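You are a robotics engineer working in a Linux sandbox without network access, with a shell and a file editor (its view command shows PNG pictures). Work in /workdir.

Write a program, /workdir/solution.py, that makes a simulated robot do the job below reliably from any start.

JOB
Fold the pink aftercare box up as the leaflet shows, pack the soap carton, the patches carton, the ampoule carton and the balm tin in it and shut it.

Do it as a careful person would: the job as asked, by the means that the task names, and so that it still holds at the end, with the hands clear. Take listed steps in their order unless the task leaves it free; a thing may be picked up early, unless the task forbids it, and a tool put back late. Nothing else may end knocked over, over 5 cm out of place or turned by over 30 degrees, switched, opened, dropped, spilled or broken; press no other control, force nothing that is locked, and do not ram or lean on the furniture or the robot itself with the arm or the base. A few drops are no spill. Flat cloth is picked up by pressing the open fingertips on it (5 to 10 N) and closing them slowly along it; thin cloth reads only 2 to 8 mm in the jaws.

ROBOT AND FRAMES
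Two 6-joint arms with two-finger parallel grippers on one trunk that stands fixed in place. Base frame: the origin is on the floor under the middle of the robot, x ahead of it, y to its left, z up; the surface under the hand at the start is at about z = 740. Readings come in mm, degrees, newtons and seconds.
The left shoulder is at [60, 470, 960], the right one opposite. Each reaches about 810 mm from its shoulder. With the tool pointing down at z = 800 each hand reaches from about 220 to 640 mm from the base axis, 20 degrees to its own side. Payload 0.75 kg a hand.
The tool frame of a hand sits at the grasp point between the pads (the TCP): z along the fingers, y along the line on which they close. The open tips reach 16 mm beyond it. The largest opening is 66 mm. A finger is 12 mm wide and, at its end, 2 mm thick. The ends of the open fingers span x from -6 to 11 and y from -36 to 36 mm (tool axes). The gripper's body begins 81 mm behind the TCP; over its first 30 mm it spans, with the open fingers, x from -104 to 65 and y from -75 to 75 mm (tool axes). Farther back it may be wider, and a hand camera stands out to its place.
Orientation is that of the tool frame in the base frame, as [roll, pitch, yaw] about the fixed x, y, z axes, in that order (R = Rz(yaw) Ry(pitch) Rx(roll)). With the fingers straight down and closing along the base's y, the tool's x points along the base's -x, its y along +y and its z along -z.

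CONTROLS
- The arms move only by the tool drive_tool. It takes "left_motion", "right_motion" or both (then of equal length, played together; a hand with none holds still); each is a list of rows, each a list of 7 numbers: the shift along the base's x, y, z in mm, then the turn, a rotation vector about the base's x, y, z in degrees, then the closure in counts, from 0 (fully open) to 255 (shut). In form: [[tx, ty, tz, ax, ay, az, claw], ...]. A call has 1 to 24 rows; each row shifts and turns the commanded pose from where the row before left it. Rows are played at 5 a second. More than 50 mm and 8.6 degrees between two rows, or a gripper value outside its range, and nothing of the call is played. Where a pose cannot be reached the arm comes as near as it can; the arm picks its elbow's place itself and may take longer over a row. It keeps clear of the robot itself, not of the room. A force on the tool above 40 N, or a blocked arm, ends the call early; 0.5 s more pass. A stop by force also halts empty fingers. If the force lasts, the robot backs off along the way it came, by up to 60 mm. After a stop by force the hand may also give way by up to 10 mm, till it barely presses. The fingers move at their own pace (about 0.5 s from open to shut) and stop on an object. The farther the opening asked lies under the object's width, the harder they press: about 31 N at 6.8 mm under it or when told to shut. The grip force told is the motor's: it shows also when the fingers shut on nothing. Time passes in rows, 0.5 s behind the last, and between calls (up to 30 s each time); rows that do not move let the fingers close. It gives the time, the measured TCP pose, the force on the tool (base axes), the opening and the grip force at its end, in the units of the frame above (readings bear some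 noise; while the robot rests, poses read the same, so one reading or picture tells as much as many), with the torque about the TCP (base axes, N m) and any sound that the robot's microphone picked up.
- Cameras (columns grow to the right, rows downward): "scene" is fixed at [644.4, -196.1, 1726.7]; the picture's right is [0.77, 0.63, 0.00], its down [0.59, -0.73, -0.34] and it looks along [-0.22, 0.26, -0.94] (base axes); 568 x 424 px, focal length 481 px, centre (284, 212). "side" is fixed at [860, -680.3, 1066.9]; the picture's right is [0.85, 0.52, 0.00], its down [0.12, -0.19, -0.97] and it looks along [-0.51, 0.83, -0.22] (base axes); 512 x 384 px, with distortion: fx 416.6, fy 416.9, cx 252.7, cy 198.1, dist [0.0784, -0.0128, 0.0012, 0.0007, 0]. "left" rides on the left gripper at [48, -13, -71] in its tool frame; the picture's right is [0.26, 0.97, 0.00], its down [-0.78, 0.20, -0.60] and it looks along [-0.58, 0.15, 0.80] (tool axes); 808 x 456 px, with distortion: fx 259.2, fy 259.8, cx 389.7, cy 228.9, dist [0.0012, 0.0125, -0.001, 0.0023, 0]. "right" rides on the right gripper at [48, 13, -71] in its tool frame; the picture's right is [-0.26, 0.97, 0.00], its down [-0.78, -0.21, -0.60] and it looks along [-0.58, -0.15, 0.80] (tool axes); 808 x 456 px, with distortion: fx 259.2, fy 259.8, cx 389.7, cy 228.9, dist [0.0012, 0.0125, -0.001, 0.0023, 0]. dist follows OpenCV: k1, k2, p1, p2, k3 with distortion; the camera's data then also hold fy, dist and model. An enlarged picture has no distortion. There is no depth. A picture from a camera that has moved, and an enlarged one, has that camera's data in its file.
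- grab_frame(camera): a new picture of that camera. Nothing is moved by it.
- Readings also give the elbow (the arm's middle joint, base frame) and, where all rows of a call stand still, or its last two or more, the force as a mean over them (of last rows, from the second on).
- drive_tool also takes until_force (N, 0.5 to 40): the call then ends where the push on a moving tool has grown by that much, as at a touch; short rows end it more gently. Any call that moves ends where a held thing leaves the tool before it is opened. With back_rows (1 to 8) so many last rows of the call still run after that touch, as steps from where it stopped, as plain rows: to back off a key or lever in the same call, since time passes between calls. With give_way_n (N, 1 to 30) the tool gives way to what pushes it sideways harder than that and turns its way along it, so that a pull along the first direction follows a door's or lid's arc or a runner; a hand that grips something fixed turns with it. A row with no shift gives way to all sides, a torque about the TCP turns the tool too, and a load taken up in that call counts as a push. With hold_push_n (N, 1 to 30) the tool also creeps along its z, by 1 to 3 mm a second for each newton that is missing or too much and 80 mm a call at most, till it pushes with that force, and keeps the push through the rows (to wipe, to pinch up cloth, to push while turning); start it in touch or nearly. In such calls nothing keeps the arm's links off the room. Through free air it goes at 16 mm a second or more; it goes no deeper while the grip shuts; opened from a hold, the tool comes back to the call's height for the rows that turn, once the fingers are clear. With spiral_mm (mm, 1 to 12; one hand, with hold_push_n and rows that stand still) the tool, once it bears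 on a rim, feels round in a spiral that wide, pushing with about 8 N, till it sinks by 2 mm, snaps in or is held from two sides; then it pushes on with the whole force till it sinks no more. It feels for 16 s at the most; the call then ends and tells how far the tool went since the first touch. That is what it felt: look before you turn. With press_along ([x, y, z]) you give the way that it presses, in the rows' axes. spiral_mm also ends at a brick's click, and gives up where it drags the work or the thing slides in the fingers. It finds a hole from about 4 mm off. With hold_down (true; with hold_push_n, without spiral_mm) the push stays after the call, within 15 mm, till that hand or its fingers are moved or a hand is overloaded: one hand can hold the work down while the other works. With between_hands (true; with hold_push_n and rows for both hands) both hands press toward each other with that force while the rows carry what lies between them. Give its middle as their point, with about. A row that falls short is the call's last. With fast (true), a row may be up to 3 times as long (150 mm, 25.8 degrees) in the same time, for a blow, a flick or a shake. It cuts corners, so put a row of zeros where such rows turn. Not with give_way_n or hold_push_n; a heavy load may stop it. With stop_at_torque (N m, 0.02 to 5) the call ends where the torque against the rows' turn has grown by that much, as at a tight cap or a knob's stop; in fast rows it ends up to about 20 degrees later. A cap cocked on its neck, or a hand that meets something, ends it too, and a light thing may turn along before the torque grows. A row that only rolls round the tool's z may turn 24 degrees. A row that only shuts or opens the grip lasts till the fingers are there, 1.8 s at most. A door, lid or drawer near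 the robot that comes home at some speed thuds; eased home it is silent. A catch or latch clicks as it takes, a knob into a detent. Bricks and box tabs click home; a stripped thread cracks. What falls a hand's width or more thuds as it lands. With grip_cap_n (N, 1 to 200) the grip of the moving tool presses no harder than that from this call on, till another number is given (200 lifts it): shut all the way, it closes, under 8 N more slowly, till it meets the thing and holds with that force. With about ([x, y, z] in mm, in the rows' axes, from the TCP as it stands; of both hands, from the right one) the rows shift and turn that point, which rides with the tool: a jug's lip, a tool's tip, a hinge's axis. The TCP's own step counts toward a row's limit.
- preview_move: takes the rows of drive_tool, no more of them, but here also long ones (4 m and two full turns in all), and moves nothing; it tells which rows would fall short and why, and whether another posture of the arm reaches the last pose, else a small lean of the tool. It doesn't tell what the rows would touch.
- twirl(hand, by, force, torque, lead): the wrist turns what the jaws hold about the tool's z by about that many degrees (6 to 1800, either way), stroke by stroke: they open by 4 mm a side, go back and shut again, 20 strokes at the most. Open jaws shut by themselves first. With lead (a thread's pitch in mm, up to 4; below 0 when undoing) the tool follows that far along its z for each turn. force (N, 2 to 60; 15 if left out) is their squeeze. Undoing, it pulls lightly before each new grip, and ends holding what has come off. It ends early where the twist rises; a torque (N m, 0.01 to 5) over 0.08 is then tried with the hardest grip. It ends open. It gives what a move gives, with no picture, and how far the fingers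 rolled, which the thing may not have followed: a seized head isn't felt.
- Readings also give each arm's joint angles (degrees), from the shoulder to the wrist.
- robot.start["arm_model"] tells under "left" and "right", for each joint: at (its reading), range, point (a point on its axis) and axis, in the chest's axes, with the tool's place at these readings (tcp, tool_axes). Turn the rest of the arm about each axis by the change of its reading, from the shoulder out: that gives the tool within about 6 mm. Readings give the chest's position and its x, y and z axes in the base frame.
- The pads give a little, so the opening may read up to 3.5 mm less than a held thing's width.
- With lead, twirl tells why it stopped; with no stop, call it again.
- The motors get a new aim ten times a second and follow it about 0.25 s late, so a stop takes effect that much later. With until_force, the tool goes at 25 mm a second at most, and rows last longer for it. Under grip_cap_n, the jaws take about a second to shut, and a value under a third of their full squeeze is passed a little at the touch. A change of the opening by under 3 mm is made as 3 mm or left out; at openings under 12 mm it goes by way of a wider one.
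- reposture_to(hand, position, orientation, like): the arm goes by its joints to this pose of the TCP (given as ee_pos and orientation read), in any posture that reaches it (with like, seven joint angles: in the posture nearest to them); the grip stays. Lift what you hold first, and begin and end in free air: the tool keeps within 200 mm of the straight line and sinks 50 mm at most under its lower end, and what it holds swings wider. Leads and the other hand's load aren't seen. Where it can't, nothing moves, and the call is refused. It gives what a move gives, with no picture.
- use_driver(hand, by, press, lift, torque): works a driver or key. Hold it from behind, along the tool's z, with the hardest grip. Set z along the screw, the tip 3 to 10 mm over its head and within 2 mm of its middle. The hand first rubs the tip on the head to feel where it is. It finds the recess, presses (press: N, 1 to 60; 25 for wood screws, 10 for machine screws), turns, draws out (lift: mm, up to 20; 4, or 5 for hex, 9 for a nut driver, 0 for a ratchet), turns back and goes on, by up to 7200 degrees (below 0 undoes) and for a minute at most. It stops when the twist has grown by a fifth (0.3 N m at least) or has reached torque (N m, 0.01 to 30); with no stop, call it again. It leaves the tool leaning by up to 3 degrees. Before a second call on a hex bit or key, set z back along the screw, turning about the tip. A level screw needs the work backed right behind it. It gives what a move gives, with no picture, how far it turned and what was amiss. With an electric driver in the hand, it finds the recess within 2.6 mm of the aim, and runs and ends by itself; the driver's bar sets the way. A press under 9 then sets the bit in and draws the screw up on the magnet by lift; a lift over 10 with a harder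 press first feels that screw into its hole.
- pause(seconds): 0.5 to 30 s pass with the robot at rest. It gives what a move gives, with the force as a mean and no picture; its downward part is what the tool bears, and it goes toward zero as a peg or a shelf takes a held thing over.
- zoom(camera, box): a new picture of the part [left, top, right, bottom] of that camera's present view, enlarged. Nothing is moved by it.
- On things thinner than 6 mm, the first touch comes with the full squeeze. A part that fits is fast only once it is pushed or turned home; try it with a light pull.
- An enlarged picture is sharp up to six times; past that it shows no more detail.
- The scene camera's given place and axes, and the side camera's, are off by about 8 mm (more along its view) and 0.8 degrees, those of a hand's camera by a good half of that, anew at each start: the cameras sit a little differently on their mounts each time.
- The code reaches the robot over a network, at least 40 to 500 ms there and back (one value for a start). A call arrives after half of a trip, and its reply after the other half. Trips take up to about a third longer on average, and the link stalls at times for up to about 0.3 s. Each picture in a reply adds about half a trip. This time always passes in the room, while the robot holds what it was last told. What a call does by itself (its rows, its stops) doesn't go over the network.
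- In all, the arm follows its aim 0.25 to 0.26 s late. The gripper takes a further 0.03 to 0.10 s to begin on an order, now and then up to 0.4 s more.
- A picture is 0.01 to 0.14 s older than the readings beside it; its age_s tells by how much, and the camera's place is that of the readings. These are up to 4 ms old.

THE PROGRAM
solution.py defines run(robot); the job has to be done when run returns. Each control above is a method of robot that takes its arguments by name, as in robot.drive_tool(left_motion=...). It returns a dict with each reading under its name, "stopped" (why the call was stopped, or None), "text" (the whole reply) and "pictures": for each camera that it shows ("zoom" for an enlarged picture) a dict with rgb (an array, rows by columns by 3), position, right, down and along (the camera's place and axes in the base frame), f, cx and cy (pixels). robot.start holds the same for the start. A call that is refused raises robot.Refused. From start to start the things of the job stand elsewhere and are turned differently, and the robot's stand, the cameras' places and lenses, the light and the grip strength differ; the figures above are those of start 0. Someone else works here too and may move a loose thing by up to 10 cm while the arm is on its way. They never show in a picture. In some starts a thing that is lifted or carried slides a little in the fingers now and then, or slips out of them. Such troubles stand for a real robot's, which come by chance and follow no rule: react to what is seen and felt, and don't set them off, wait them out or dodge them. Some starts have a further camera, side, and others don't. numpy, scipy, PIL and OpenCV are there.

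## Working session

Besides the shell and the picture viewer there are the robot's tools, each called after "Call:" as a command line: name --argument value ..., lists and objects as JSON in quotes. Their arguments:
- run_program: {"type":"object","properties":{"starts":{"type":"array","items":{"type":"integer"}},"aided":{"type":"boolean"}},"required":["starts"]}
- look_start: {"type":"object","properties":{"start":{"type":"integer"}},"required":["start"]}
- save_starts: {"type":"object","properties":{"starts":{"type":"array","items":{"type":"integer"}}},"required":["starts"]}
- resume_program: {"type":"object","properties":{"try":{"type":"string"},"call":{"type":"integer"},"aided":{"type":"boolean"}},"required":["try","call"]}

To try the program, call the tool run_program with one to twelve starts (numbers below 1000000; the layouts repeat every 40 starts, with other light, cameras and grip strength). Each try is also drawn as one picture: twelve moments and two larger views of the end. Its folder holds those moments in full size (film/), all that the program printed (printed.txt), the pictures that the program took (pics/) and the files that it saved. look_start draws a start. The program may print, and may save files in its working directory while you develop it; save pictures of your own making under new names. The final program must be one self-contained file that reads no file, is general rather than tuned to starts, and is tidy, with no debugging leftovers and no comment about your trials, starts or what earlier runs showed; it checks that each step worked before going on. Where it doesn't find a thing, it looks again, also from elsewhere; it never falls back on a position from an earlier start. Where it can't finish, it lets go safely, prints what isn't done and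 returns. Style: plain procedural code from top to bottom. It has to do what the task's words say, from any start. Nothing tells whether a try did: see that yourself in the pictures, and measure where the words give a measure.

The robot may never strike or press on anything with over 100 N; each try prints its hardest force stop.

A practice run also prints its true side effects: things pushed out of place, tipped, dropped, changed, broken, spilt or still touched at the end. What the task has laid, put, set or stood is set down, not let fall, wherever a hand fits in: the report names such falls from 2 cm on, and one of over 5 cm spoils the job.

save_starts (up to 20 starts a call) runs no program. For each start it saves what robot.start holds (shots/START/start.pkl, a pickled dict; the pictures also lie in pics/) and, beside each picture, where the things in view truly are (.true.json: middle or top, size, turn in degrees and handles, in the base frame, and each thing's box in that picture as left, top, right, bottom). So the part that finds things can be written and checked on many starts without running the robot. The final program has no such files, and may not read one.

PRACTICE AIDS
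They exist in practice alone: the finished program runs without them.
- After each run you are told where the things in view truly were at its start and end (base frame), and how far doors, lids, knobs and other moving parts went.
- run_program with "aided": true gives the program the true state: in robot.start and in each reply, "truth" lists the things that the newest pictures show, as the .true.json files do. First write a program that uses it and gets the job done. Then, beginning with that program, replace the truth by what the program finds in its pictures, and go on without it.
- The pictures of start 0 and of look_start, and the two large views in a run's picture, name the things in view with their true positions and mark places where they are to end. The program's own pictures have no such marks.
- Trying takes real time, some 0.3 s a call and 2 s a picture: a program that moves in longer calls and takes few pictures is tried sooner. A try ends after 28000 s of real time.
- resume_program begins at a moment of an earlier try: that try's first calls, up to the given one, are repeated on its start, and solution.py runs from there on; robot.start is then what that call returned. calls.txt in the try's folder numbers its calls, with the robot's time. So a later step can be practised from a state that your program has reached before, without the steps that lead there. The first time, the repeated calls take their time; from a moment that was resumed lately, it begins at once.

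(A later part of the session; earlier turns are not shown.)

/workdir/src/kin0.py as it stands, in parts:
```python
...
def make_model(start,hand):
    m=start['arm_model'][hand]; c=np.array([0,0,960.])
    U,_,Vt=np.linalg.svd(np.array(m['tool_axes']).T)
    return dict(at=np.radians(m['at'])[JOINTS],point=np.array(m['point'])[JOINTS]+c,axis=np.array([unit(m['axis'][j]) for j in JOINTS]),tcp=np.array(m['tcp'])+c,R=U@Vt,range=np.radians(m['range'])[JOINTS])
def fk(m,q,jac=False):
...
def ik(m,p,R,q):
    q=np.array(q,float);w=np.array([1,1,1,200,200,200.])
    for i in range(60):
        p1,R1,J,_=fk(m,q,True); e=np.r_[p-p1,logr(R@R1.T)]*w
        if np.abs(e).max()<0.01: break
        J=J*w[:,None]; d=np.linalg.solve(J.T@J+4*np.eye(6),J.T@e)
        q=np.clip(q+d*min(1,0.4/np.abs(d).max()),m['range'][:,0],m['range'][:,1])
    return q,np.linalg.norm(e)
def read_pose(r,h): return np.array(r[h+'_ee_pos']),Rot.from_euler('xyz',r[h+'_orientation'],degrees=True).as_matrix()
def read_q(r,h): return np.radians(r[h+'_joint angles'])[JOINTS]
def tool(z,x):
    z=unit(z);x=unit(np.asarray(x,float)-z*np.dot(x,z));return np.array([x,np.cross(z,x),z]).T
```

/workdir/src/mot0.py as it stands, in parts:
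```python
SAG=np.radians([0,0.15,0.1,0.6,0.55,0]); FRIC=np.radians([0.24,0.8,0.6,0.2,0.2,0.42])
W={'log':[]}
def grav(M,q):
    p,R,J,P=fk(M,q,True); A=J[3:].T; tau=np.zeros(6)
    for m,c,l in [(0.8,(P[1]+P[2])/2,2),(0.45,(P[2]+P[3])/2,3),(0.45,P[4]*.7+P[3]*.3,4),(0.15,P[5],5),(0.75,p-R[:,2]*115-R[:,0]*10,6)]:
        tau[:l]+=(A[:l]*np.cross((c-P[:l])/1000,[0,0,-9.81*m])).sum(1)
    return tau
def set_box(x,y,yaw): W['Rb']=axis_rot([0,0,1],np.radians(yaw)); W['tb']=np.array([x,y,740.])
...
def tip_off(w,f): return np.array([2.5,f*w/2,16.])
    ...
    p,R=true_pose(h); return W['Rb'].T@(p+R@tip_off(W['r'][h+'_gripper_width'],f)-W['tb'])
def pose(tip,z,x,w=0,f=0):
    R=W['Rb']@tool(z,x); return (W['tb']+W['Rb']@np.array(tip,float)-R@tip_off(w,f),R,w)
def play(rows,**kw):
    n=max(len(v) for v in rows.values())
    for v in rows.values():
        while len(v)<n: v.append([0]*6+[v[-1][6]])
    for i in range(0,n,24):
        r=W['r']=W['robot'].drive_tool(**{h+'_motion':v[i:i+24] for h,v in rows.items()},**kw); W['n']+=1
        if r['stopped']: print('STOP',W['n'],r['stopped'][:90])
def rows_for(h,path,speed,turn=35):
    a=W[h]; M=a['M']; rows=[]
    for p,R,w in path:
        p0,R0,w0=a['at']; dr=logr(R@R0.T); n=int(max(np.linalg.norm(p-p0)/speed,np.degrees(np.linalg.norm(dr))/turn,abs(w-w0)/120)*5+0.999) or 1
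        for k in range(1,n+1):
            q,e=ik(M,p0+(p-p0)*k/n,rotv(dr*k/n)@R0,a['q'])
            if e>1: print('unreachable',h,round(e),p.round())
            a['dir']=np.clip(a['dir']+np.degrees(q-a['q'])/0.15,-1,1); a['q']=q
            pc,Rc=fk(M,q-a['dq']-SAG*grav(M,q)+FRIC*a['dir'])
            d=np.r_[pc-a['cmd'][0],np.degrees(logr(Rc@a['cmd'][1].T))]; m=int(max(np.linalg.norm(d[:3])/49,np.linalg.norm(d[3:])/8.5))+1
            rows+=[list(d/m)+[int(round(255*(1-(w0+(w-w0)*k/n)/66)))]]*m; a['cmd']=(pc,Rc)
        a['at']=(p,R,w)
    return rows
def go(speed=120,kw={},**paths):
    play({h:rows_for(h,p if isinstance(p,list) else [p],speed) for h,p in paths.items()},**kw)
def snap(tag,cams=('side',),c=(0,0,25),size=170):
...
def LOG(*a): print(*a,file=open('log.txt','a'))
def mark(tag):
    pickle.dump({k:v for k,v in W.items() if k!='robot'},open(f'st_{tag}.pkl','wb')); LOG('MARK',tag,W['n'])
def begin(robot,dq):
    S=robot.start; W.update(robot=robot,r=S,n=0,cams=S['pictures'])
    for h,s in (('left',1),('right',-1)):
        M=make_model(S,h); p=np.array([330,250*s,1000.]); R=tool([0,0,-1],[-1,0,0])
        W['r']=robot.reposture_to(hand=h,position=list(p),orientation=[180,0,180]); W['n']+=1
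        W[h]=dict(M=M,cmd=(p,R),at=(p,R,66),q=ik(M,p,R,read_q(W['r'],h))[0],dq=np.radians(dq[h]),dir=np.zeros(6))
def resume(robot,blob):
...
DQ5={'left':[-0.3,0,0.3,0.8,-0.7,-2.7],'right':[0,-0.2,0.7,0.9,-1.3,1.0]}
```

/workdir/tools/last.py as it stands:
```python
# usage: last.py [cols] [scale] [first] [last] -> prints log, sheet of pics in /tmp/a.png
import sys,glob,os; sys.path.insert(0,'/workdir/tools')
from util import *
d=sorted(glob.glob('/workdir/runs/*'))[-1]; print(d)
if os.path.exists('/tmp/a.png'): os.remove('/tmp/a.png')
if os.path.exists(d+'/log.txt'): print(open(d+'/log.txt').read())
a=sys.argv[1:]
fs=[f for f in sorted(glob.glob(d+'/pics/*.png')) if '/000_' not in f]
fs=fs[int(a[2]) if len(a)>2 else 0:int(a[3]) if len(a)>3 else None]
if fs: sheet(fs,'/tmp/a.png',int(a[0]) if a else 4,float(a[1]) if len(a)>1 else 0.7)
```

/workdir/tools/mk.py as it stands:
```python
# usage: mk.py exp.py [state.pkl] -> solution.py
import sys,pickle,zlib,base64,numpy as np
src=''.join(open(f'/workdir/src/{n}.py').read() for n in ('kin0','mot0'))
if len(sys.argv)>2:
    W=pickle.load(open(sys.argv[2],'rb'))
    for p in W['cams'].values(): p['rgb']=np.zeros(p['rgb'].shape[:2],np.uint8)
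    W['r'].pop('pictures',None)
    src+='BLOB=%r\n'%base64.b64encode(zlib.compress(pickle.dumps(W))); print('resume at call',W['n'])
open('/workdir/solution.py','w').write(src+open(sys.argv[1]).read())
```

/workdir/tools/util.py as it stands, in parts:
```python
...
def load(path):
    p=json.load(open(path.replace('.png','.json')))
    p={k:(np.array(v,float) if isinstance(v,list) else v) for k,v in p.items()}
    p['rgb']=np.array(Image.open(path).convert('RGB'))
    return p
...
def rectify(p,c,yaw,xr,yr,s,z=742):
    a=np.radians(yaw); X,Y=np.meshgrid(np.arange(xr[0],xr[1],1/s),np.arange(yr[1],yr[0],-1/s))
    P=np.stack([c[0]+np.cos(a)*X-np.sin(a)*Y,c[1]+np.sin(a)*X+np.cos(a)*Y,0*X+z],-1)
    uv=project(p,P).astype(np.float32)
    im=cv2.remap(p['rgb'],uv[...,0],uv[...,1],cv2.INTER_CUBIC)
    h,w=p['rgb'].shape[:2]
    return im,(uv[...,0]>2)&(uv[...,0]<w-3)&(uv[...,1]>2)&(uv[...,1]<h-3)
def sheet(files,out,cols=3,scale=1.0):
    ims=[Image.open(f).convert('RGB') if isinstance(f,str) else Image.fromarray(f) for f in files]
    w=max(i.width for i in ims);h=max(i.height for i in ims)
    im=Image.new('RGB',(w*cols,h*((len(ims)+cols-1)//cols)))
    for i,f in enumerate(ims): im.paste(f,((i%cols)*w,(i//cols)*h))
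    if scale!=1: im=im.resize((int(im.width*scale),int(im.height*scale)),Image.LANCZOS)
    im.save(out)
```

Call:
run_program --starts '[5]' --aided true

```text
start 5: the program ran to its end; ended at 30 s after 17 calls; force stops 0; side effects: care box is still touched; picture: runs/010_start5/film.png
truly, at the start (base frame, mm): pink aftercare box middle [338.0, 89.0, 741.0], turned -21.0 degrees; soap carton middle [477.0, -87.0, 758.0], turned -48.0 degrees; pink aftercare box inside top [339.0, 91.0, 743.0], turned -21.0 degrees; patches carton middle [626.0, -88.0, 757.0], turned -48.0 degrees; ampoule carton middle [559.0, -13.0, 757.0], turned -48.0 degrees; balm tin middle [544.0, -161.0, 757.0], turned -48.0 degrees; pink aftercare box back wall middle [371.0, 176.0, 741.0], turned to -0.0 degrees (shut 90.0, open 0.0); pink aftercare box front wall middle [306.0, 3.0, 741.0], turned to -0.0 degrees (shut 90.0, open 0.0); pink aftercare box left side middle [233.0, 129.0, 741.0], turned to -0.0 degrees (shut 90.0, open 0.0); pink aftercare box right side middle [443.0, 50.0, 741.0], turned to -0.0 degrees (shut 90.0, open 0.0); pink aftercare box left back ear middle [266.0, 215.0, 741.0], turned to 0.0 degrees (shut 90.0, open 0.0); pink aftercare box wall top middle [295.0, -24.0, 741.0], turned to -0.0 degrees (shut 90.0, open 0.0); pink aftercare box right back ear middle [475.0, 136.0, 741.0], turned to 0.0 degrees (shut 90.0, open 0.0); pink aftercare box left front ear middle [201.0, 42.0, 741.0], turned to -0.0 degrees (shut 90.0, open 0.0); pink aftercare box right front ear middle [410.0, -37.0, 741.0], turned to -0.0 degrees (shut 90.0, open 0.0); pink aftercare box inner wall middle [285.0, -51.0, 741.0], turned to -0.0 degrees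 (shut 90.0, open 0.0)
truly, at the end (base frame, mm): pink aftercare box middle [342.0, 79.0, 741.0], turned -22.0 degrees; soap carton middle [478.0, -90.0, 758.0], turned -47.0 degrees; pink aftercare box inside top [343.0, 81.0, 743.0], turned -22.0 degrees; patches carton middle [627.0, -88.0, 757.0], turned -47.0 degrees; ampoule carton middle [559.0, -15.0, 757.0], turned -47.0 degrees; balm tin middle [546.0, -163.0, 757.0], turned -47.0 degrees; pink aftercare box right side middle [446.0, 37.0, 742.0], turned to 1.9 degrees (shut 90.0, open 0.0); pink aftercare box left side middle [238.0, 121.0, 742.0], turned to 0.0 degrees (shut 90.0, open 0.0); pink aftercare box back wall middle [377.0, 165.0, 741.0], turned to 0.0 degrees (shut 90.0, open 0.0); pink aftercare box front wall middle [308.0, -6.0, 742.0], turned to 0.0 degrees (shut 90.0, open 0.0); pink aftercare box right back ear middle [480.0, 123.0, 742.0], turned to 0.0 degrees (shut 90.0, open 0.0); pink aftercare box left back ear middle [273.0, 206.0, 742.0], turned to 0.0 degrees (shut 90.0, open 0.0); pink aftercare box right front ear middle [411.0, -48.0, 744.0], turned to 2.9 degrees (shut 90.0, open 0.0); pink aftercare box left front ear middle [204.0, 36.0, 742.0], turned to 0.0 degrees (shut 90.0, open 0.0); pink aftercare box wall top middle [297.0, -33.0, 742.0], turned to -0.0 degrees (shut 90.0, open 0.0); pink aftercare box inner wall middle [286.0, -59.0, 742.0], turned to -0.0 degrees (shut 90.0, open 0.0)
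truly, parts that move: pink aftercare box back wall turns from 90 (shut) to 0 (open) degrees: -0 at the start, -0 to -0 on the way, 0 at the end; pink aftercare box front wall turns from 90 (shut) to 0 (open) degrees: -0 at the start, -0 to -0 on the way, 0 at the end; pink aftercare box left side turns from 90 (shut) to 0 (open) degrees: -0 at the start, -0 to -0 on the way, 0 at the end; pink aftercare box right side turns from 90 (shut) to 0 (open) degrees: -0 at the start, -0 to 4.9 on the way, 1.9 at the end; pink aftercare box left back ear turns from 90 (shut) to 0 (open) degrees: 0 at the start, 0 to 0 on the way, 0 at the end; pink aftercare box wall top turns from 90 (shut) to 0 (open) degrees: -0 at the start, -0 to -0 on the way, -0 at the end; pink aftercare box right back ear turns from 90 (shut) to 0 (open) degrees: 0 at the start, 0 to 0 on the way, 0 at the end; pink aftercare box left front ear turns from 90 (shut) to 0 (open) degrees: -0 at the start, -0 to -0 on the way, 0 at the end
```

```bash
cd /workdir; python3 tools/last.py 4 0.8
```

```text
/workdir/runs/010_start5
down 5 {'box': [342.0, 83.0, 741.0, -21.0, 0]} ('l', [-16.6, 7.0, 4.4], [-8.5, 11.6, 20.4]) ('r', [146.7, 2.7, 3.2], [-7.4, -8.6, 4.8])
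MARK a 5
push 7 {'box': [343.0, 82.0, 741.0, -21.0, 0]} ('l', [-16.2, 6.5, 4.0], [-8.0, 10.4, 19.5]) ('r', [144.3, -0.0, 3.1], [8.9, 7.0, -2.9])
12 9 {'box': [342.0, 80.0, 741.0, -21.0, 0], 'rs': 5} ('l', [-15.6, 5.2, 4.2], [-5.4, 6.6, 16.3]) ('r', [144.3, -4.5, 7.3], [13.0, 9.2, -6.0])
36 11 {'box': [342.0, 80.0, 741.0, -22.0, 0], 'rs': 2, 'rfe': 3} ('l', [-15.6, 4.5, 4.3], [-4.5, 7.2, 15.1]) ('r', [120.7, -2.0, 23.3], [7.9, 8.3, -4.4])
90 13 {'box': [342.0, 80.0, 741.0, -22.0, 0], 'rs': 2, 'rfe': 3} ('l', [-15.6, 4.4, 4.3], [-5.1, 6.9, 14.2]) ('r', [84.8, -1.5, 34.5], [7.2, 8.8, -3.2])
rel 15 {'box': [342.0, 80.0, 741.0, -22.0, 0], 'rs': 2, 'rfe': 3} ('l', [-15.6, 4.4, 4.3], [-4.7, 6.3, 14.8]) ('r', [136.5, 0.3, 51.5], [-8.1, -7.6, 1.6])
rel10 17 {'box': [342.0, 79.0, 741.0, -22.0, 0], 'rs': 2, 'rfe': 3} ('l', [-15.6, 4.4, 4.3], [-4.7, 6.3, 14.8]) ('r', [136.5, 0.3, 51.5], [-8.1, -7.6, 1.6])
```

View /tmp/a.png

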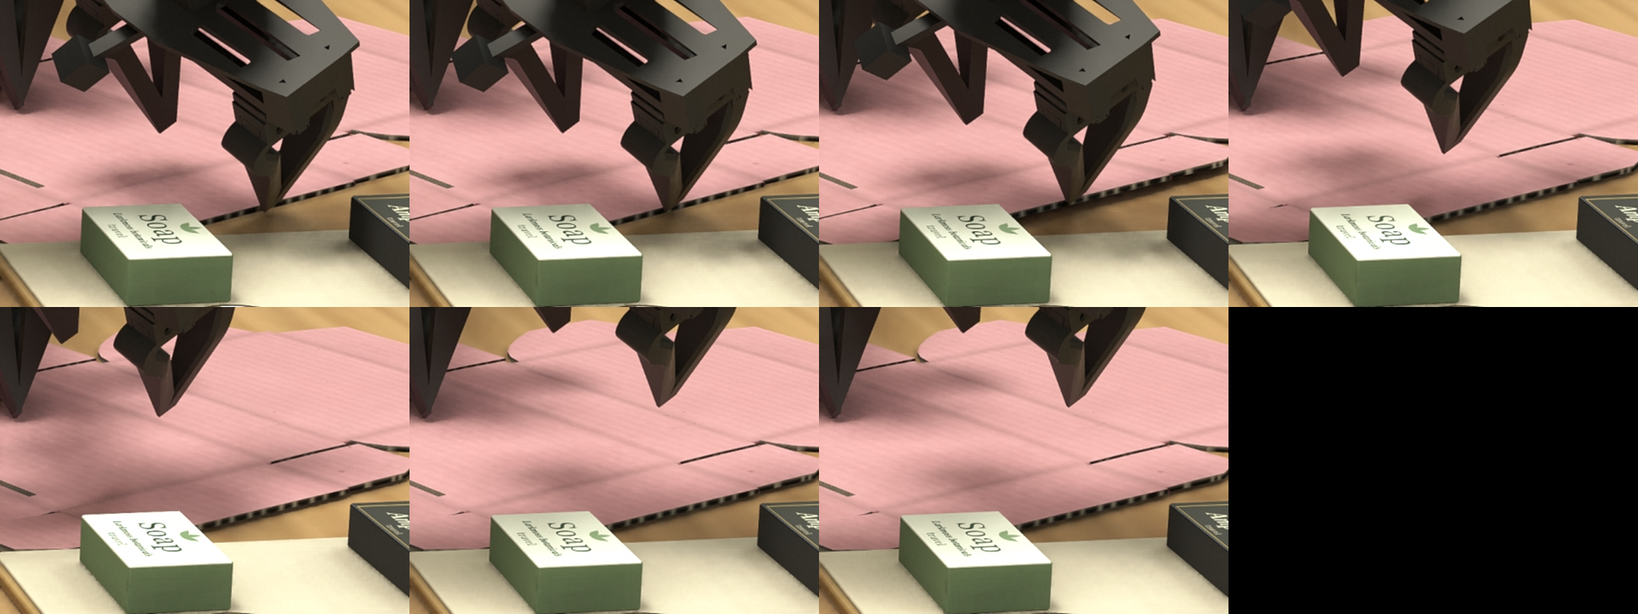

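```bash
cd /workdir; cat > /tmp/a.py <<'E'
import sys; sys.path[:0]=['tools','src']
exec(open('src/kin0.py').read());exec(open('src/mot0.py').read())
np.set_printoptions(precision=2,suppress=True,linewidth=200)
AX=[];AY=[]
for s in (5,0,4):
  S,log=pickle.load(open(f'runs/007_start{s}/log.pkl','rb'))
  for h in ('left','right'):
    M=make_model(S,h); X=[];Y=[]
    for d in log:
        if d['hand']!=h or d['tag']=='pic': continue
        q=ik(M,*read_pose(d,h),read_q(d,h))[0]; p,R=d['cmd'][h]
        qc,e=ik(M,p,R,q); J=fk(M,q,True)[2]
        tau=J[:3].T@np.array(d[h+'_wrist_force'])/1000+J[3:].T@np.array(d[h+'_ft_torque'])
        X.append((grav(M,q),tau));Y.append(np.degrees(q-qc))
    X=np.array(X);Y=np.array(Y);Rr=Y.copy();o=[];AX.append(X);AY.append(Y)
    for j in range(6):
        A=np.c_[X[:,0,j],X[:,1,j]]; c=np.linalg.lstsq(A,Y[:,j],rcond=1e-3)[0]; Rr[:,j]-=A@c; o.append(c)
    print(s,h,'g',np.array(o)[:,0],'deg/Nm',np.array(o)[:,1],'res',Rr.std(0),'tau',np.abs(X[:,1]).mean(0))
X=np.concatenate(AX);Y=np.concatenate(AY)
for j in range(6):
    A=np.c_[X[:,0,j],X[:,1,j]]; c=np.linalg.lstsq(A,Y[:,j],rcond=1e-3)[0]; print(j,c.round(3).tolist(),(Y[:,j]-A@c).std().round(2),'g',np.abs(X[:,0,j]).mean().round(2))
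E
python3 /tmp/a.py
```

```text
5 left g [0.   0.19 0.08 1.97 0.52 7.54] deg/Nm [-0.02 -0.53  0.26 -0.28 -0.07  4.87] res [0.21 0.66 0.17 0.17 0.17 0.22] tau [0.31 0.58 2.1  0.1  1.31 0.06]
5 right g [0.   0.11 0.11 1.47 0.68 8.92] deg/Nm [ 0.08  0.28  0.15  0.83 -0.02  4.37] res [0.23 0.69 0.37 0.37 0.24 0.44] tau [0.37 0.56 1.58 0.09 1.13 0.08]
0 left g [0.   0.15 0.12 1.72 0.78 1.67] deg/Nm [ 0.12 -0.49  0.34 -0.51 -0.16  4.9 ] res [0.27 0.71 0.24 0.29 0.24 0.4 ] tau [0.24 0.38 1.88 0.17 1.1  0.06]
0 right g [0.   0.14 0.08 0.91 0.47 5.56] deg/Nm [ 0.09  0.13  0.21 -0.96 -0.03  7.34] res [0.26 0.84 0.47 0.32 0.36 0.35] tau [0.39 0.81 2.   0.11 1.47 0.05]
4 left g [ 0.    0.2   0.07  1.54  0.52 12.97] deg/Nm [ 0.1  -0.67  0.29  0.11 -0.1   6.08] res [0.25 0.74 0.19 0.23 0.32 0.32] tau [0.27 0.42 1.92 0.15 1.09 0.05]
4 right g [ 0.    0.14  0.01  0.7   0.89 -1.37] deg/Nm [-0.14  0.34  0.21  0.17  0.04  3.52] res [0.24 0.83 0.49 0.25 0.43 0.34] tau [0.43 0.67 1.73 0.11 1.3  0.06]
0 [0.0, 0.029] 0.26 g 0.0
1 [0.137, 0.128] 0.79 g 8.01
2 [0.077, 0.247] 0.4 g 4.21
3 [1.335, -0.244] 0.32 g 0.1
4 [0.688, -0.048] 0.32 g 0.28
5 [5.193, 4.879] 0.39 g 0.02
```

```bash
cd /workdir; cat > /tmp/e1.py <<'E'
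def run(robot):
    begin(robot,DQ5); set_box(0,0,0); log=[]
    go(left=[pose([520,400,100],[0.4,0,-1],[-1,0,0]),pose([520,400,10],[0.4,0,-1],[-1,0,0])],right=[pose([350,-60,100],[0.2,0.3,-1],[-1,-1,0]),pose([600,-290,100],[0.6,0.2,-1],[-1,-0.3,0]),pose([600,-290,10],[0.6,0.2,-1],[-1,-0.3,0])])
    def step(d):
        for h in ('left','right'): W[h]['cmd']=(W[h]['cmd'][0]+d,W[h]['cmd'][1])
        play({h:[list(d)+[0,0,0,255],[0]*6+[255]] for h in ('left','right')})
        log.append((W['r'],{h:W[h]['cmd'] for h in ('left','right')}))
    for i in range(9): step(np.array([0,0,-3.]))
    for ax in (1,0):
        for s,n in ((1,4),(-1,8),(1,4)):
            for i in range(n): step(np.eye(3)[ax]*s*(5 if ax else 2))
    for i in range(10): step(np.array([0,0,3.]))
    pickle.dump((robot.start,log),open('log.pkl','wb'))
E
python3 tools/mk.py /tmp/e1.py
```

```text
(no output)
```

Call:
run_program --starts '[5]'

```text
start 5: the program ran to its end; ended at 60 s after 55 calls; force stops 1, the hardest at 44 N; side effects: none; picture: runs/011_start5/film.png
truly, at the start (base frame, mm): pink aftercare box middle [338.0, 89.0, 741.0], turned -21.0 degrees; soap carton middle [477.0, -87.0, 758.0], turned -48.0 degrees; pink aftercare box inside top [339.0, 91.0, 743.0], turned -21.0 degrees; patches carton middle [626.0, -88.0, 757.0], turned -48.0 degrees; ampoule carton middle [559.0, -13.0, 757.0], turned -48.0 degrees; balm tin middle [544.0, -161.0, 757.0], turned -48.0 degrees; pink aftercare box back wall middle [371.0, 176.0, 741.0], turned to -0.0 degrees (shut 90.0, open 0.0); pink aftercare box front wall middle [306.0, 3.0, 741.0], turned to -0.0 degrees (shut 90.0, open 0.0); pink aftercare box left side middle [233.0, 129.0, 741.0],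 turned to -0.0 degrees (shut 90.0, open 0.0); pink aftercare box right side middle [443.0, 50.0, 741.0], turned to -0.0 degrees (shut 90.0, open 0.0); pink aftercare box left back ear middle [266.0, 215.0, 741.0], turned to 0.0 degrees (shut 90.0, open 0.0); pink aftercare box wall top middle [295.0, -24.0, 741.0], turned to -0.0 degrees (shut 90.0, open 0.0); pink aftercare box right back ear middle [475.0, 136.0, 741.0], turned to 0.0 degrees (shut 90.0, open 0.0); pink aftercare box left front ear middle [201.0, 42.0, 741.0], turned to -0.0 degrees (shut 90.0, open 0.0); pink aftercare box right front ear middle [410.0, -37.0, 741.0], turned to -0.0 degrees (shut 90.0, open 0.0); pink aftercare box inner wall middle [285.0, -51.0, 741.0], turned to -0.0 degrees (shut 90.0, open 0.0)
truly, at the end (base frame, mm): pink aftercare box middle [338.0, 89.0, 741.0], turned -21.0 degrees; soap carton middle [477.0, -87.0, 758.0], turned -48.0 degrees; pink aftercare box inside top [339.0, 91.0, 743.0], turned -21.0 degrees; patches carton middle [626.0, -88.0, 757.0], turned -48.0 degrees; ampoule carton middle [559.0, -13.0, 757.0], turned -48.0 degrees; balm tin middle [544.0, -161.0, 757.0], turned -48.0 degrees; pink aftercare box lid flap middle [431.0, 334.0, 741.0], turned to 0.0 degrees (shut 90.0, open 0.0); box leaflet middle [659.0, 493.0, 873.0], turned -48.0 degrees; pink aftercare box right lid wing middle [497.0, 224.0, 741.0], turned to 0.0 degrees (shut 90.0, open 0.0); pink aftercare box lid middle [402.0, 257.0, 741.0], turned to -0.0 degrees (shut 90.0, open 0.0); aftercare board middle [551.0, -87.0, 744.0], turned -48.0 degrees; pink aftercare box left lid wing middle [308.0, 296.0, 741.0], turned to 0.0 degrees (shut 90.0, open 0.0); pink aftercare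 box back wall middle [371.0, 176.0, 741.0], turned to -0.0 degrees (shut 90.0, open 0.0); pink aftercare box right back ear middle [475.0, 136.0, 741.0], turned to 0.0 degrees (shut 90.0, open 0.0); pink aftercare box left back ear middle [266.0, 215.0, 741.0], turned to 0.0 degrees (shut 90.0, open 0.0); pink aftercare box right front ear middle [410.0, -37.0, 741.0], turned to -0.0 degrees (shut 90.0, open 0.0)
truly, parts that move: pink aftercare box back wall turns from 90 (shut) to 0 (open) degrees: -0 at the start, -0 to -0 on the way, -0 at the end; pink aftercare box front wall turns from 90 (shut) to 0 (open) degrees: -0 at the start, -0 to -0 on the way, -0 at the end; pink aftercare box left side turns from 90 (shut) to 0 (open) degrees: -0 at the start, -0 to -0 on the way, -0 at the end; pink aftercare box right side turns from 90 (shut) to 0 (open) degrees: -0 at the start, -0 to -0 on the way, -0 at the end; pink aftercare box left back ear turns from 90 (shut) to 0 (open) degrees: 0 at the start, 0 to 0 on the way, 0 at the end; pink aftercare box wall top turns from 90 (shut) to 0 (open) degrees: -0 at the start, -0 to -0 on the way, -0 at the end; pink aftercare box right back ear turns from 90 (shut) to 0 (open) degrees: 0 at the start, 0 to 0 on the way, 0 at the end; pink aftercare box left front ear turns from 90 (shut) to 0 (open) degrees: -0 at the start, -0 to -0 on the way, -0 at the end
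STOP 12 stopped in row 2 (left hand): the force on the tool passed its limit at 44 N (the readings
```

```bash
cd /workdir; cat > /tmp/a.py <<'E'
import sys,glob; sys.path[:0]=['tools','src']
exec(open('src/kin0.py').read());exec(open('src/mot0.py').read())
np.set_printoptions(precision=1,suppress=True,linewidth=200)
S,log=pickle.load(open(sorted(glob.glob('runs/*/log.pkl'))[-1],'rb'))
for h in ('left','right'):
    M=make_model(S,h); X=[];Y=[]
    for i,(d,c) in enumerate(log):
        p,R=read_pose(d,h); q=ik(M,p,R,read_q(d,h))[0]; qc,e=ik(M,*c[h],q); J=fk(M,q,True)[2]
        F=np.array(d[h+'_wrist_force']); tau=J[:3].T@F/1000+J[3:].T@np.array(d[h+'_ft_torque'])
        if h=='left' and (i<9 or i%2==0): print(i,'cmd',c[h][0],'tip',p+R@[2.5,0,16],'F',F,'dq',np.degrees(q-qc),'tau',tau)
        X.append(tau);Y.append(np.degrees(q-qc))
    X=np.array(X)[7:43];Y=np.array(Y)[7:43]
    print(h,[ (round(np.polyfit(X[:,j],Y[:,j],1)[0],3),round(np.corrcoef(X[:,j],Y[:,j])[0,1],2)) for j in range(6)])
E
python3 /tmp/a.py | sed 's/np.float64//g'
```

```text
0 cmd [516.7 400.7 765. ] tip [518.6 399.4 746.5] F [2.  0.1 1.1] dq [ 0.2  0.3 -0.  -0.   0.1 -0.2] tau [-0.1 -0.8 -1.  -0.1 -0.3 -0. ]
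1 cmd [516.7 400.7 762. ] tip [518.4 399.6 742.4] F [1.  0.  2.2] dq [ 0.2  0.5 -0.1  0.1  0.1 -0.3] tau [-0.1 -1.2 -0.9 -0.1 -0.3 -0. ]
2 cmd [516.7 400.7 759. ] tip [518.5 399.8 741.5] F [-0.6  0.2  5.1] dq [ 0.2  0.2  0.   0.   0.3 -0.2] tau [-0.  -2.1 -0.9 -0.1 -0.1 -0. ]
3 cmd [516.7 400.7 756. ] tip [518.8 399.8 741.3] F [-4.4  0.3 12. ] dq [ 0.2 -0.3  0.1  0.1  0.5 -0.1] tau [ 0.2 -4.4 -0.9 -0.1  0.2 -0.1]
4 cmd [516.7 400.7 753. ] tip [519.1 400.  741. ] F [-9.5  1.1 19.5] dq [ 0.2 -0.6  0.1 -0.1  0.9  0. ] tau [ 0.2 -6.6 -0.4 -0.   0.8 -0. ]
5 cmd [516.7 400.7 750. ] tip [519.4 399.7 740.7] F [-14.3   2.5  26.2] dq [ 0.3 -1.   0.1  0.2  1.1 -0.4] tau [-0.2 -8.6  0.1 -0.   1.4 -0. ]
6 cmd [516.7 400.7 747. ] tip [519.7 399.7 740.5] F [-15.1   2.8  29.2] dq [ 0.3 -1.5  0.3  0.2  1.2 -0.4] tau [-0.2 -9.8 -0.2 -0.1  1.4 -0. ]
7 cmd [516.7 400.7 744. ] tip [519.  402.  741.4] F [-2.5  1.3  4.8] dq [ 0.  -2.2  0.5  0.9  1.8 -1. ] tau [-0.5 -1.6 -0.  -0.   0.3  0. ]
8 cmd [516.7 400.7 741. ] tip [519.5 401.8 741.5] F [-5.9  2.   6.6] dq [ 0.1 -2.6  0.5  1.1  2.1 -1.4] tau [-0.5 -1.8  1.   0.   0.7  0. ]
10 cmd [516.7 410.7 741. ] tip [522.3 407.7 741.8] F [ 0.4 -1.1  0.9] dq [ 0.5 -2.4  0.2  0.7  1.7 -0.7] tau [ 0.4 -0.5 -0.4  0.1 -0.1  0. ]
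12 cmd [516.7 420.7 741. ] tip [523.2 417.  741.6] F [ 2.7 -1.6  2.1] dq [ 0.5 -2.3 -0.1  0.7  1.8 -0.6] tau [ 0.6 -1.4 -1.6  0.  -0.6  0. ]
14 cmd [516.7 410.7 741. ] tip [523.  417.  741.7] F [-0.3  2.9  2.7] dq [-0.7 -2.4  0.3  1.2  1.6 -1.8] tau [-1.3 -1.2 -0.5 -0.2 -0.  -0. ]
16 cmd [516.7 400.7 741. ] tip [521.8 411.4 741.8] F [-2.5  3.6  3.8] dq [-1.2 -2.6  0.6  0.5  1.6 -1.1] tau [-1.4 -1.1  0.4 -0.2  0.5 -0. ]
18 cmd [516.7 390.7 741. ] tip [522.  405.4 741.6] F [-5.1  6.   6.3] dq [-1.6 -2.7  0.9 -0.   1.2 -0.8] tau [-2.4 -1.7  1.  -0.3  1.  -0.1]
20 cmd [516.7 380.7 741. ] tip [521.3 393.6 742. ] F [-4.7  5.1  5.5] dq [-1.3 -2.8  1.  -0.   1.4 -0.8] tau [-1.9 -1.5  0.9 -0.3  0.9 -0.1]
22 cmd [516.7 390.7 741. ] tip [521.3 393.1 741.9] F [-3.   1.1  4.8] dq [-0.  -2.5  0.4 -0.1  1.8 -0.1] tau [-0.3 -1.4  0.3 -0.   0.5  0. ]
24 cmd [516.7 400.7 741. ] tip [521.4 393.1 741.7] F [-1.1 -2.7  6.8] dq [ 1.1 -2.4  0.2  0.   1.6  0.1] tau [ 1.3 -2.8 -1.3  0.1 -0.3  0. ]
26 cmd [520.7 400.7 741. ] tip [521.3 393.1 741.8] F [-8.6 -0.2  6.7] dq [ 1.2 -2.8  1.1  0.1  1.3  0.1] tau [ 0.7 -1.4  1.9  0.2  0.9  0. ]
28 cmd [524.7 400.7 741. ] tip [521.5 393.1 741.5] F [-15.4  -0.2  12.2] dq [ 1.3 -3.1  1.6  0.2  1.7 -0. ] tau [ 1.3 -2.5  3.4  0.3  1.8  0. ]
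30 cmd [520.7 400.7 741. ] tip [523.  393.7 741.5] F [-4.2 -0.8  7.1] dq [ 1.1 -2.6  0.6  0.3  1.7 -0.7] tau [ 0.7 -2.3  0.1  0.1  0.4 -0. ]
32 cmd [516.7 400.7 741. ] tip [524.8 397.9 741.7] F [ 2.  -1.   5.5] dq [ 0.4 -2.2 -0.1  0.5  1.4 -0.9] tau [ 0.3 -2.9 -2.2 -0.1 -0.6 -0. ]
34 cmd [512.7 400.7 741. ] tip [523.9 398.  741.7] F [ 8.8 -0.3  1.3] dq [ 0.3 -2.  -0.3 -0.2  0.8 -0.4] tau [-0.5 -2.3 -4.  -0.2 -1.5 -0. ]
36 cmd [508.7 400.7 741. ] tip [519.6 399.  741.7] F [ 8.3 -0.1  0.9] dq [ 0.1 -2.  -0.4  0.8  1.  -1.2] tau [-0.5 -2.1 -3.7 -0.2 -1.4 -0. ]
38 cmd [512.7 400.7 741. ] tip [519.4 399.1 741.7] F [ 0.5 -0.4  2.1] dq [ 0.2 -2.4  0.5  0.5  0.8 -0.7] tau [ 0.1 -1.3 -0.9  0.  -0.4  0. ]
40 cmd [516.7 400.7 741. ] tip [518.7 399.6 741.8] F [-5.9  0.7  5.1] dq [ 0.3 -2.8  1.1  0.3  1.2 -0.3] tau [ 0.1 -1.2  1.2  0.1  0.7  0. ]
42 cmd [516.7 400.7 747. ] tip [518.  399.7 741.5] F [-1.2  0.1 -0.1] dq [ 0.3 -1.8  0.8 -0.1  1.   0.2] tau [0.  0.2 0.5 0.  0.1 0. ]
44 cmd [516.7 400.7 753. ] tip [514.9 400.3 741.8] F [-0.2  0.  -4.3] dq [ 0.4 -1.1  0.7 -0.1  1.3  0.2] tau [-0.   1.9  1.1  0.1  0.2  0. ]
46 cmd [516.7 400.7 759. ] tip [514.9 400.3 747.4] F [-0.1  0.  -4.4] dq [ 0.4 -1.   0.6 -0.1  1.5  0.3] tau [-0.   2.   1.1  0.1  0.2  0. ]
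48 cmd [516.7 400.7 765. ] tip [514.7 400.4 752.6] F [-0.9 -0.2 -4.8] dq [ 0.4 -0.9  0.5 -0.3  1.5  0.3] tau [0.1 2.3 1.5 0.1 0.4 0. ]
50 cmd [516.7 400.7 771. ] tip [514.7 400.5 758.3] F [-0.3 -0.2 -4.1] dq [ 0.3 -0.9  0.5 -0.   1.4  0. ] tau [0.1 1.9 1.1 0.1 0.2 0. ]
left [((0.735), (0.97)), ((0.077), (0.21)), ((0.276), (0.95)), ((-0.019), (-0.01)), ((0.184), (0.41)), ((6.177), (0.52))]
right [((0.703), (0.94)), ((-0.261), (-0.64)), ((0.266), (0.98)), ((-1.223), (-0.31)), ((0.135), (0.5)), ((7.326), (0.45))]
```

```bash
cd /workdir
cat > /tmp/a.py <<'E'
import sys; sys.path[:0]=['tools','src']
from util import *
ims=[]
for z in (833,740):
    acc=[]
    for s in range(40):
        p=load(f'shots/{s}/pics/000_scene.png'); im,m=rectify(p,(0,0),0,(-100,900),(-500,700),0.7,z)
        im=im.astype(np.float32); im[~m]=np.nan; acc.append(im)
    im=np.nan_to_num(np.nanmedian(acc,0) if z==833 else np.nanpercentile(acc,60,axis=0)).astype(np.uint8); im=(255*(im/255)**0.7).astype(np.uint8)
    for x in range(-100,900,100): im[:,int((x+100)*.7)]=[255,0,0] if x==0 else [0,200,0]
    for y in range(-400,701,100): im[int((700-y)*.7)]=[255,0,0] if y==0 else [0,200,0]
    ims.append(im)
sheet(ims,'/tmp/a.png',2)
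E
python3 /tmp/a.py 2>/dev/null
```

```text
(no output)
```

View /tmp/a.png

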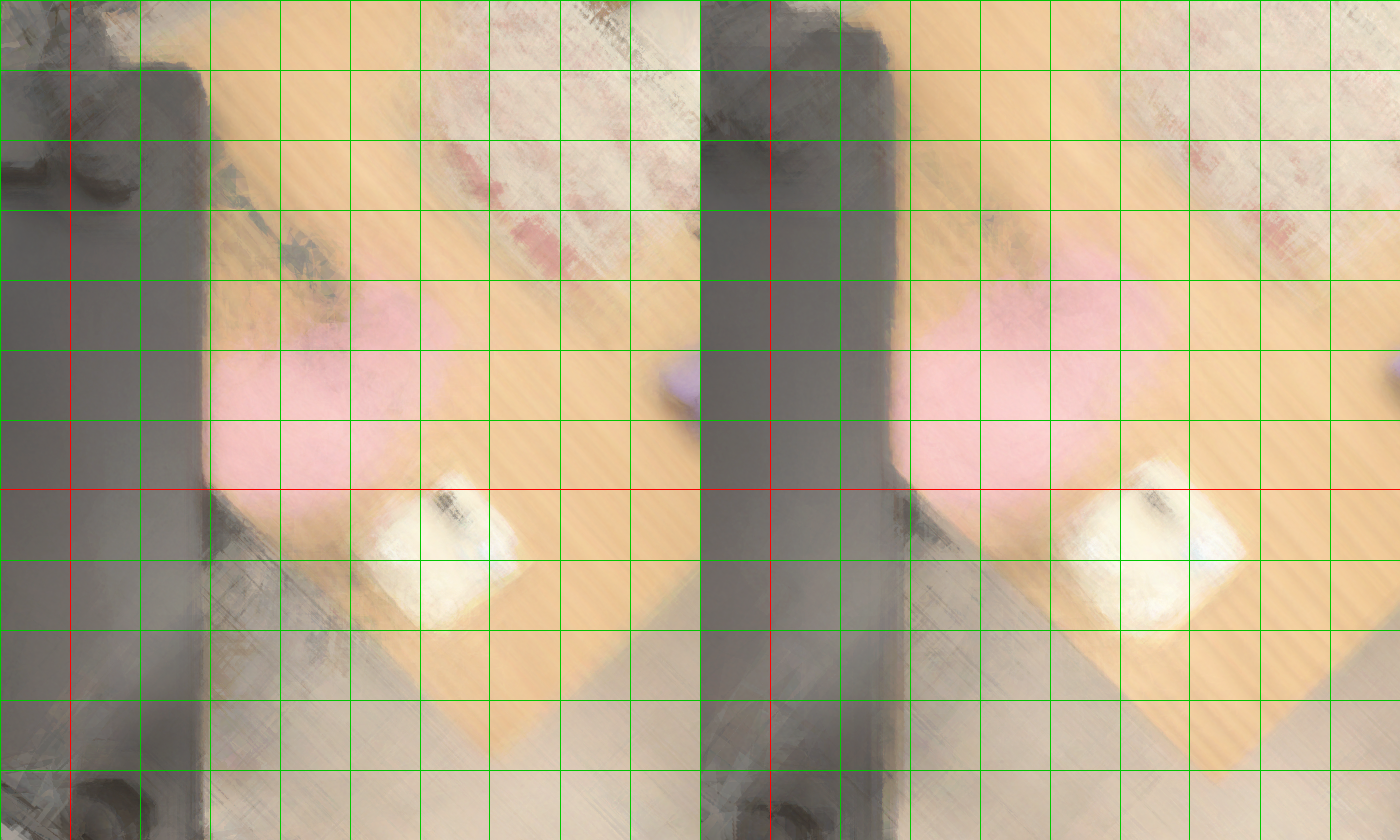

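```bash
cd /workdir
python3 - <<'E'
s=open('src/mot0.py').read()
s=s.replace("W={'log':[]}","COMP=np.radians([.72,.22,.27,1.5,.62,5]); W={'log':[]}")
s=s.replace("def pose(tip,z,x,w=0,f=0):\n    R=W['Rb']@tool(z,x); return (W['tb']+W['Rb']@np.array(tip,float)-R@tip_off(w,f),R,w)",
"def pose(tip,z,x,w=0,f=0,F=(0,0,0)):\n    R=W['Rb']@tool(z,x); F=W['Rb']@np.array(F,float); o=R@tip_off(w,f); return (W['tb']+W['Rb']@np.array(tip,float)-o,R,w,np.r_[F/1000,np.cross(o/1000,F)])")
s=s.replace("for p,R,w in path:\n        p0,R0,w0=a['at'];","for p,R,w,F in path:\n        p0,R0,w0,F0=a['at'];")
s=s.replace("abs(w-w0)/120)","abs(w-w0)/120,np.linalg.norm(F[:3]-F0[:3])*100)")
s=s.replace("""            a['dir']=np.clip(a['dir']+np.degrees(q-a['q'])/0.15,-1,1); a['q']=q
            pc,Rc=fk(M,q-a['dq']-SAG*grav(M,q)+FRIC*a['dir'])""","""            qf=q+COMP*(fk(M,q,True)[2].T@(F0+(F-F0)*k/n))
            a['dir']=np.clip(a['dir']+np.degrees(qf-a.get('qf',a['q']))/0.15,-1,1); a['q']=q; a['qf']=qf
            pc,Rc=fk(M,qf-a['dq']-SAG*grav(M,q)+FRIC*a['dir'])""")
s=s.replace("a['at']=(p,R,w)","a['at']=(p,R,w,F)").replace("at=(p,R,66)","at=(p,R,66,np.zeros(6))")
s+='''
def box_truth():
    z=W['robot'].grab_frame(camera='side'); W['n']+=1
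    b=[t for t in z['truth'] if t['name']=='pink aftercare box'][0]; set_box(b['centre'][0],b['centre'][1],b['yaw']); LOG('box',b['centre'],b['yaw'])
'''
open('src/mot0.py','w').write(s)
E
cat > /tmp/e1.py <<'E'
def run(robot):
    begin(robot,DQ5); set_box(338.4,89.3,-20.4)
    D=[0,0,-1]; X=[-1,0,0]
    go(left=[pose([0,30,100],D,X,66),pose([0,30,15],D,X,66)])
    go(30,left=[pose([0,30,3],D,X,66),pose([0,30,3],D,X,66,F=(0,0,-5))]); snap('down')
    set_box(385,130,-45); go(50,left=pose([0,30,3],D,X,66,F=(0,0,-5))); snap('moved')
    go(left=[pose([0,30,3],D,X,66),pose([0,30,40],D,X,66)]); box_truth()
    zl=[0.5,0,-1]; xl=[-1,0,0]
    zr=[-0.45,0.65,-1]; xr=np.cross([-1,0,0.45],zr); W['right']['f']=-1
    xr=np.cross(zr,[1,0,-0.45])*-1
    go(left=[pose([-20,10,40],zl,xl),pose([-20,10,20],zl,xl)],right=[pose([144,0,120],zr,xr,66,-1),pose([144,0,20],zr,xr,66,-1)])
    go(30,left=[pose([-20,10,5],zl,xl),pose([-20,10,5],zl,xl,F=(0,0,-10))],right=[pose([144,0,3],zr,xr,66,-1),pose([144,0,3],zr,xr,66,-1,F=(0,0,-2))]); snap('down',c=(110,0,10),size=90)
    mark('a')
    go(15,right=[pose([137,0,3],zr,xr,66,-1,F=(-2,0,-2)),pose([137,0,3],zr,xr,66,-1,F=(-4,0,0))]); snap('push',c=(110,0,10),size=90)
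    def arc(t,r,F=0): c,s=np.cos(np.radians(t)),np.sin(np.radians(t)); return pose([86.5+r*c,0,3+r*s],zr,xr,66,-1,F=(-F*c,0,-F*s))
    go(15,right=[arc(t,50,4) for t in (3,6,9,12)]); snap('12',c=(110,0,10),size=90)
    go(25,right=[arc(t,49,f) for t,f in ((18,3),(24,2),(30,1),(36,1))]); snap('36',c=(110,0,10),size=90)
    go(40,right=[arc(t,r) for t,r in ((45,42),(60,38),(75,38),(90,38))]); snap('90',c=(110,0,10),size=90)
    go(40,right=[arc(t,r) for t,r in ((45,70),)]); snap('rel',c=(110,0,10),size=90)
    robot.pause(seconds=10); W['n']+=1; snap('rel10',c=(110,0,10),size=90)
E
python3 - <<'E'
import numpy as np
zr=np.array([-0.45,0.65,-1]);print(-np.cross(zr,[1,0,-0.45]))
E
sed -i 's/^    xr=np.cross(zr,\[1,0,-0.45\])\*-1/    xr=np.cross(zr,[1,0,-0.45])/' /tmp/e1.py
python3 tools/mk.py /tmp/e1.py
```

```text
[0.2925 1.2025 0.65  ]
```

Call:
run_program --starts '[5]' --aided true

```text
start 5: the program ran to its end; ended at 40 s after 24 calls; force stops 0; side effects: care box is still touched; picture: runs/012_start5/film.png
truly, at the start (base frame, mm): pink aftercare box middle [338.0, 89.0, 741.0], turned -21.0 degrees; soap carton middle [477.0, -87.0, 758.0], turned -48.0 degrees; pink aftercare box inside top [339.0, 91.0, 743.0], turned -21.0 degrees; patches carton middle [626.0, -88.0, 757.0], turned -48.0 degrees; ampoule carton middle [559.0, -13.0, 757.0], turned -48.0 degrees; balm tin middle [544.0, -161.0, 757.0], turned -48.0 degrees; pink aftercare box back wall middle [371.0, 176.0, 741.0], turned to -0.0 degrees (shut 90.0, open 0.0); pink aftercare box front wall middle [306.0, 3.0, 741.0], turned to -0.0 degrees (shut 90.0, open 0.0); pink aftercare box left side middle [233.0, 129.0, 741.0], turned to -0.0 degrees (shut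 90.0, open 0.0); pink aftercare box right side middle [443.0, 50.0, 741.0], turned to -0.0 degrees (shut 90.0, open 0.0); pink aftercare box left back ear middle [266.0, 215.0, 741.0], turned to 0.0 degrees (shut 90.0, open 0.0); pink aftercare box wall top middle [295.0, -24.0, 741.0], turned to -0.0 degrees (shut 90.0, open 0.0); pink aftercare box right back ear middle [475.0, 136.0, 741.0], turned to 0.0 degrees (shut 90.0, open 0.0); pink aftercare box left front ear middle [201.0, 42.0, 741.0], turned to -0.0 degrees (shut 90.0, open 0.0); pink aftercare box right front ear middle [410.0, -37.0, 741.0], turned to -0.0 degrees (shut 90.0, open 0.0); pink aftercare box inner wall middle [285.0, -51.0, 741.0], turned to -0.0 degrees (shut 90.0, open 0.0)
truly, at the end (base frame, mm): pink aftercare box middle [368.0, 107.0, 741.0], turned -24.0 degrees; soap carton middle [477.0, -87.0, 758.0], turned -48.0 degrees; pink aftercare box inside top [369.0, 108.0, 743.0], turned -24.0 degrees; patches carton middle [626.0, -88.0, 757.0], turned -48.0 degrees; ampoule carton middle [559.0, -13.0, 757.0], turned -48.0 degrees; balm tin middle [544.0, -161.0, 757.0], turned -48.0 degrees; pink aftercare box right side middle [471.0, 61.0, 741.0], turned to 0.0 degrees (shut 90.0, open 0.0); pink aftercare box left side middle [265.0, 152.0, 742.0], turned to 0.0 degrees (shut 90.0, open 0.0); pink aftercare box back wall middle [405.0, 191.0, 741.0], turned to 0.0 degrees (shut 90.0, open 0.0); pink aftercare box front wall middle [331.0, 22.0, 741.0], turned to -0.0 degrees (shut 90.0, open 0.0); pink aftercare box right front ear middle [433.0, -23.0, 742.0], turned to 0.0 degrees (shut 90.0, open 0.0); pink aftercare box left back ear middle [303.0, 236.0, 742.0],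 turned to 0.0 degrees (shut 90.0, open 0.0); pink aftercare box right back ear middle [508.0, 145.0, 742.0], turned to 0.0 degrees (shut 90.0, open 0.0); pink aftercare box left front ear middle [228.0, 67.0, 742.0], turned to 0.0 degrees (shut 90.0, open 0.0); pink aftercare box wall top middle [319.0, -4.0, 741.0], turned to 0.0 degrees (shut 90.0, open 0.0); pink aftercare box inner wall middle [308.0, -30.0, 742.0], turned to -0.0 degrees (shut 90.0, open 0.0)
truly, parts that move: pink aftercare box back wall turns from 90 (shut) to 0 (open) degrees: -0 at the start, -0 to -0 on the way, 0 at the end; pink aftercare box front wall turns from 90 (shut) to 0 (open) degrees: -0 at the start, -0 to -0 on the way, -0 at the end; pink aftercare box left side turns from 90 (shut) to 0 (open) degrees: -0 at the start, -0 to -0 on the way, 0 at the end; pink aftercare box right side turns from 90 (shut) to 0 (open) degrees: -0 at the start, -0 to -0 on the way, 0 at the end; pink aftercare box left back ear turns from 90 (shut) to 0 (open) degrees: 0 at the start, 0 to 0 on the way, 0 at the end; pink aftercare box wall top turns from 90 (shut) to 0 (open) degrees: -0 at the start, -0 to -0 on the way, 0 at the end; pink aftercare box right back ear turns from 90 (shut) to 0 (open) degrees: 0 at the start, 0 to 0 on the way, 0 at the end; pink aftercare box left front ear turns from 90 (shut) to 0 (open) degrees: -0 at the start, -0 to -0 on the way, 0 at the end
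unreachable right 6 [475.  53. 770.]
unreachable right 14 [475.  53. 770.]
unreachable right 14 [475.  53. 770.]
unreachable right 9 [469.  56. 770.]
unreachable right 4 [469.  56. 770.]
```

```bash
cd /workdir; python3 tools/last.py 4 0.8 2
```

```text
/workdir/runs/012_start5
down 5 {'box': [338.0, 89.0, 741.0, -21.0, 0]} ('l', [-2.7, 30.0, 1.4], [2.1, -1.2, 10.0]) ('r', [106.9, -319.9, 233.6], [4.4, 3.6, 0.6])
moved 7 {'box': [367.0, 107.0, 741.0, -24.0, 0]} ('l', [-1.9, 24.7, 1.4], [-6.9, 3.7, 5.8]) ('r', [226.2, -308.1, 233.6], [4.7, 2.5, 0.6])
box [368.0, 107.0, 742.0] -24.0
down 12 {'box': [368.0, 107.0, 741.0, -24.0, 0]} ('l', [-23.1, 10.2, 3.9], [0.6, -1.1, 13.5]) ('r', [145.2, 0.9, 12.0], [1.6, 2.8, 1.7])
MARK a 12
push 14 {'box': [368.0, 107.0, 741.0, -24.0, 0]} ('l', [-23.1, 10.2, 3.8], [1.4, -0.4, 14.2]) ('r', [121.2, 3.4, 6.4], [-3.4, -2.7, -0.8])
12 16 {'box': [368.0, 107.0, 741.0, -24.0, 0]} ('l', [-23.1, 10.2, 3.8], [-0.2, 0.6, 14.9]) ('r', [106.8, 2.5, 7.9], [11.3, 10.5, -4.4])
36 18 {'box': [368.0, 107.0, 741.0, -24.0, 0]} ('l', [-23.1, 10.2, 3.8], [0.1, -0.4, 15.2]) ('r', [122.7, -3.2, 25.1], [0.6, -0.6, -3.1])
90 20 {'box': [368.0, 107.0, 741.0, -24.0, 0]} ('l', [-23.1, 10.2, 3.8], [0.3, -0.4, 15.4]) ('r', [85.6, -1.0, 38.8], [9.8, 10.7, -4.0])
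rel 22 {'box': [368.0, 107.0, 741.0, -24.0, 0]} ('l', [-23.0, 10.1, 3.8], [-1.2, 0.0, 14.7]) ('r', [136.8, -0.6, 54.0], [-10.9, -8.9, 0.7])
rel10 24 {'box': [368.0, 107.0, 741.0, -24.0, 0]} ('l', [-23.0, 10.1, 3.8], [-1.2, 0.0, 14.7]) ('r', [136.8, -0.6, 54.0], [-10.9, -8.9, 0.7])
```

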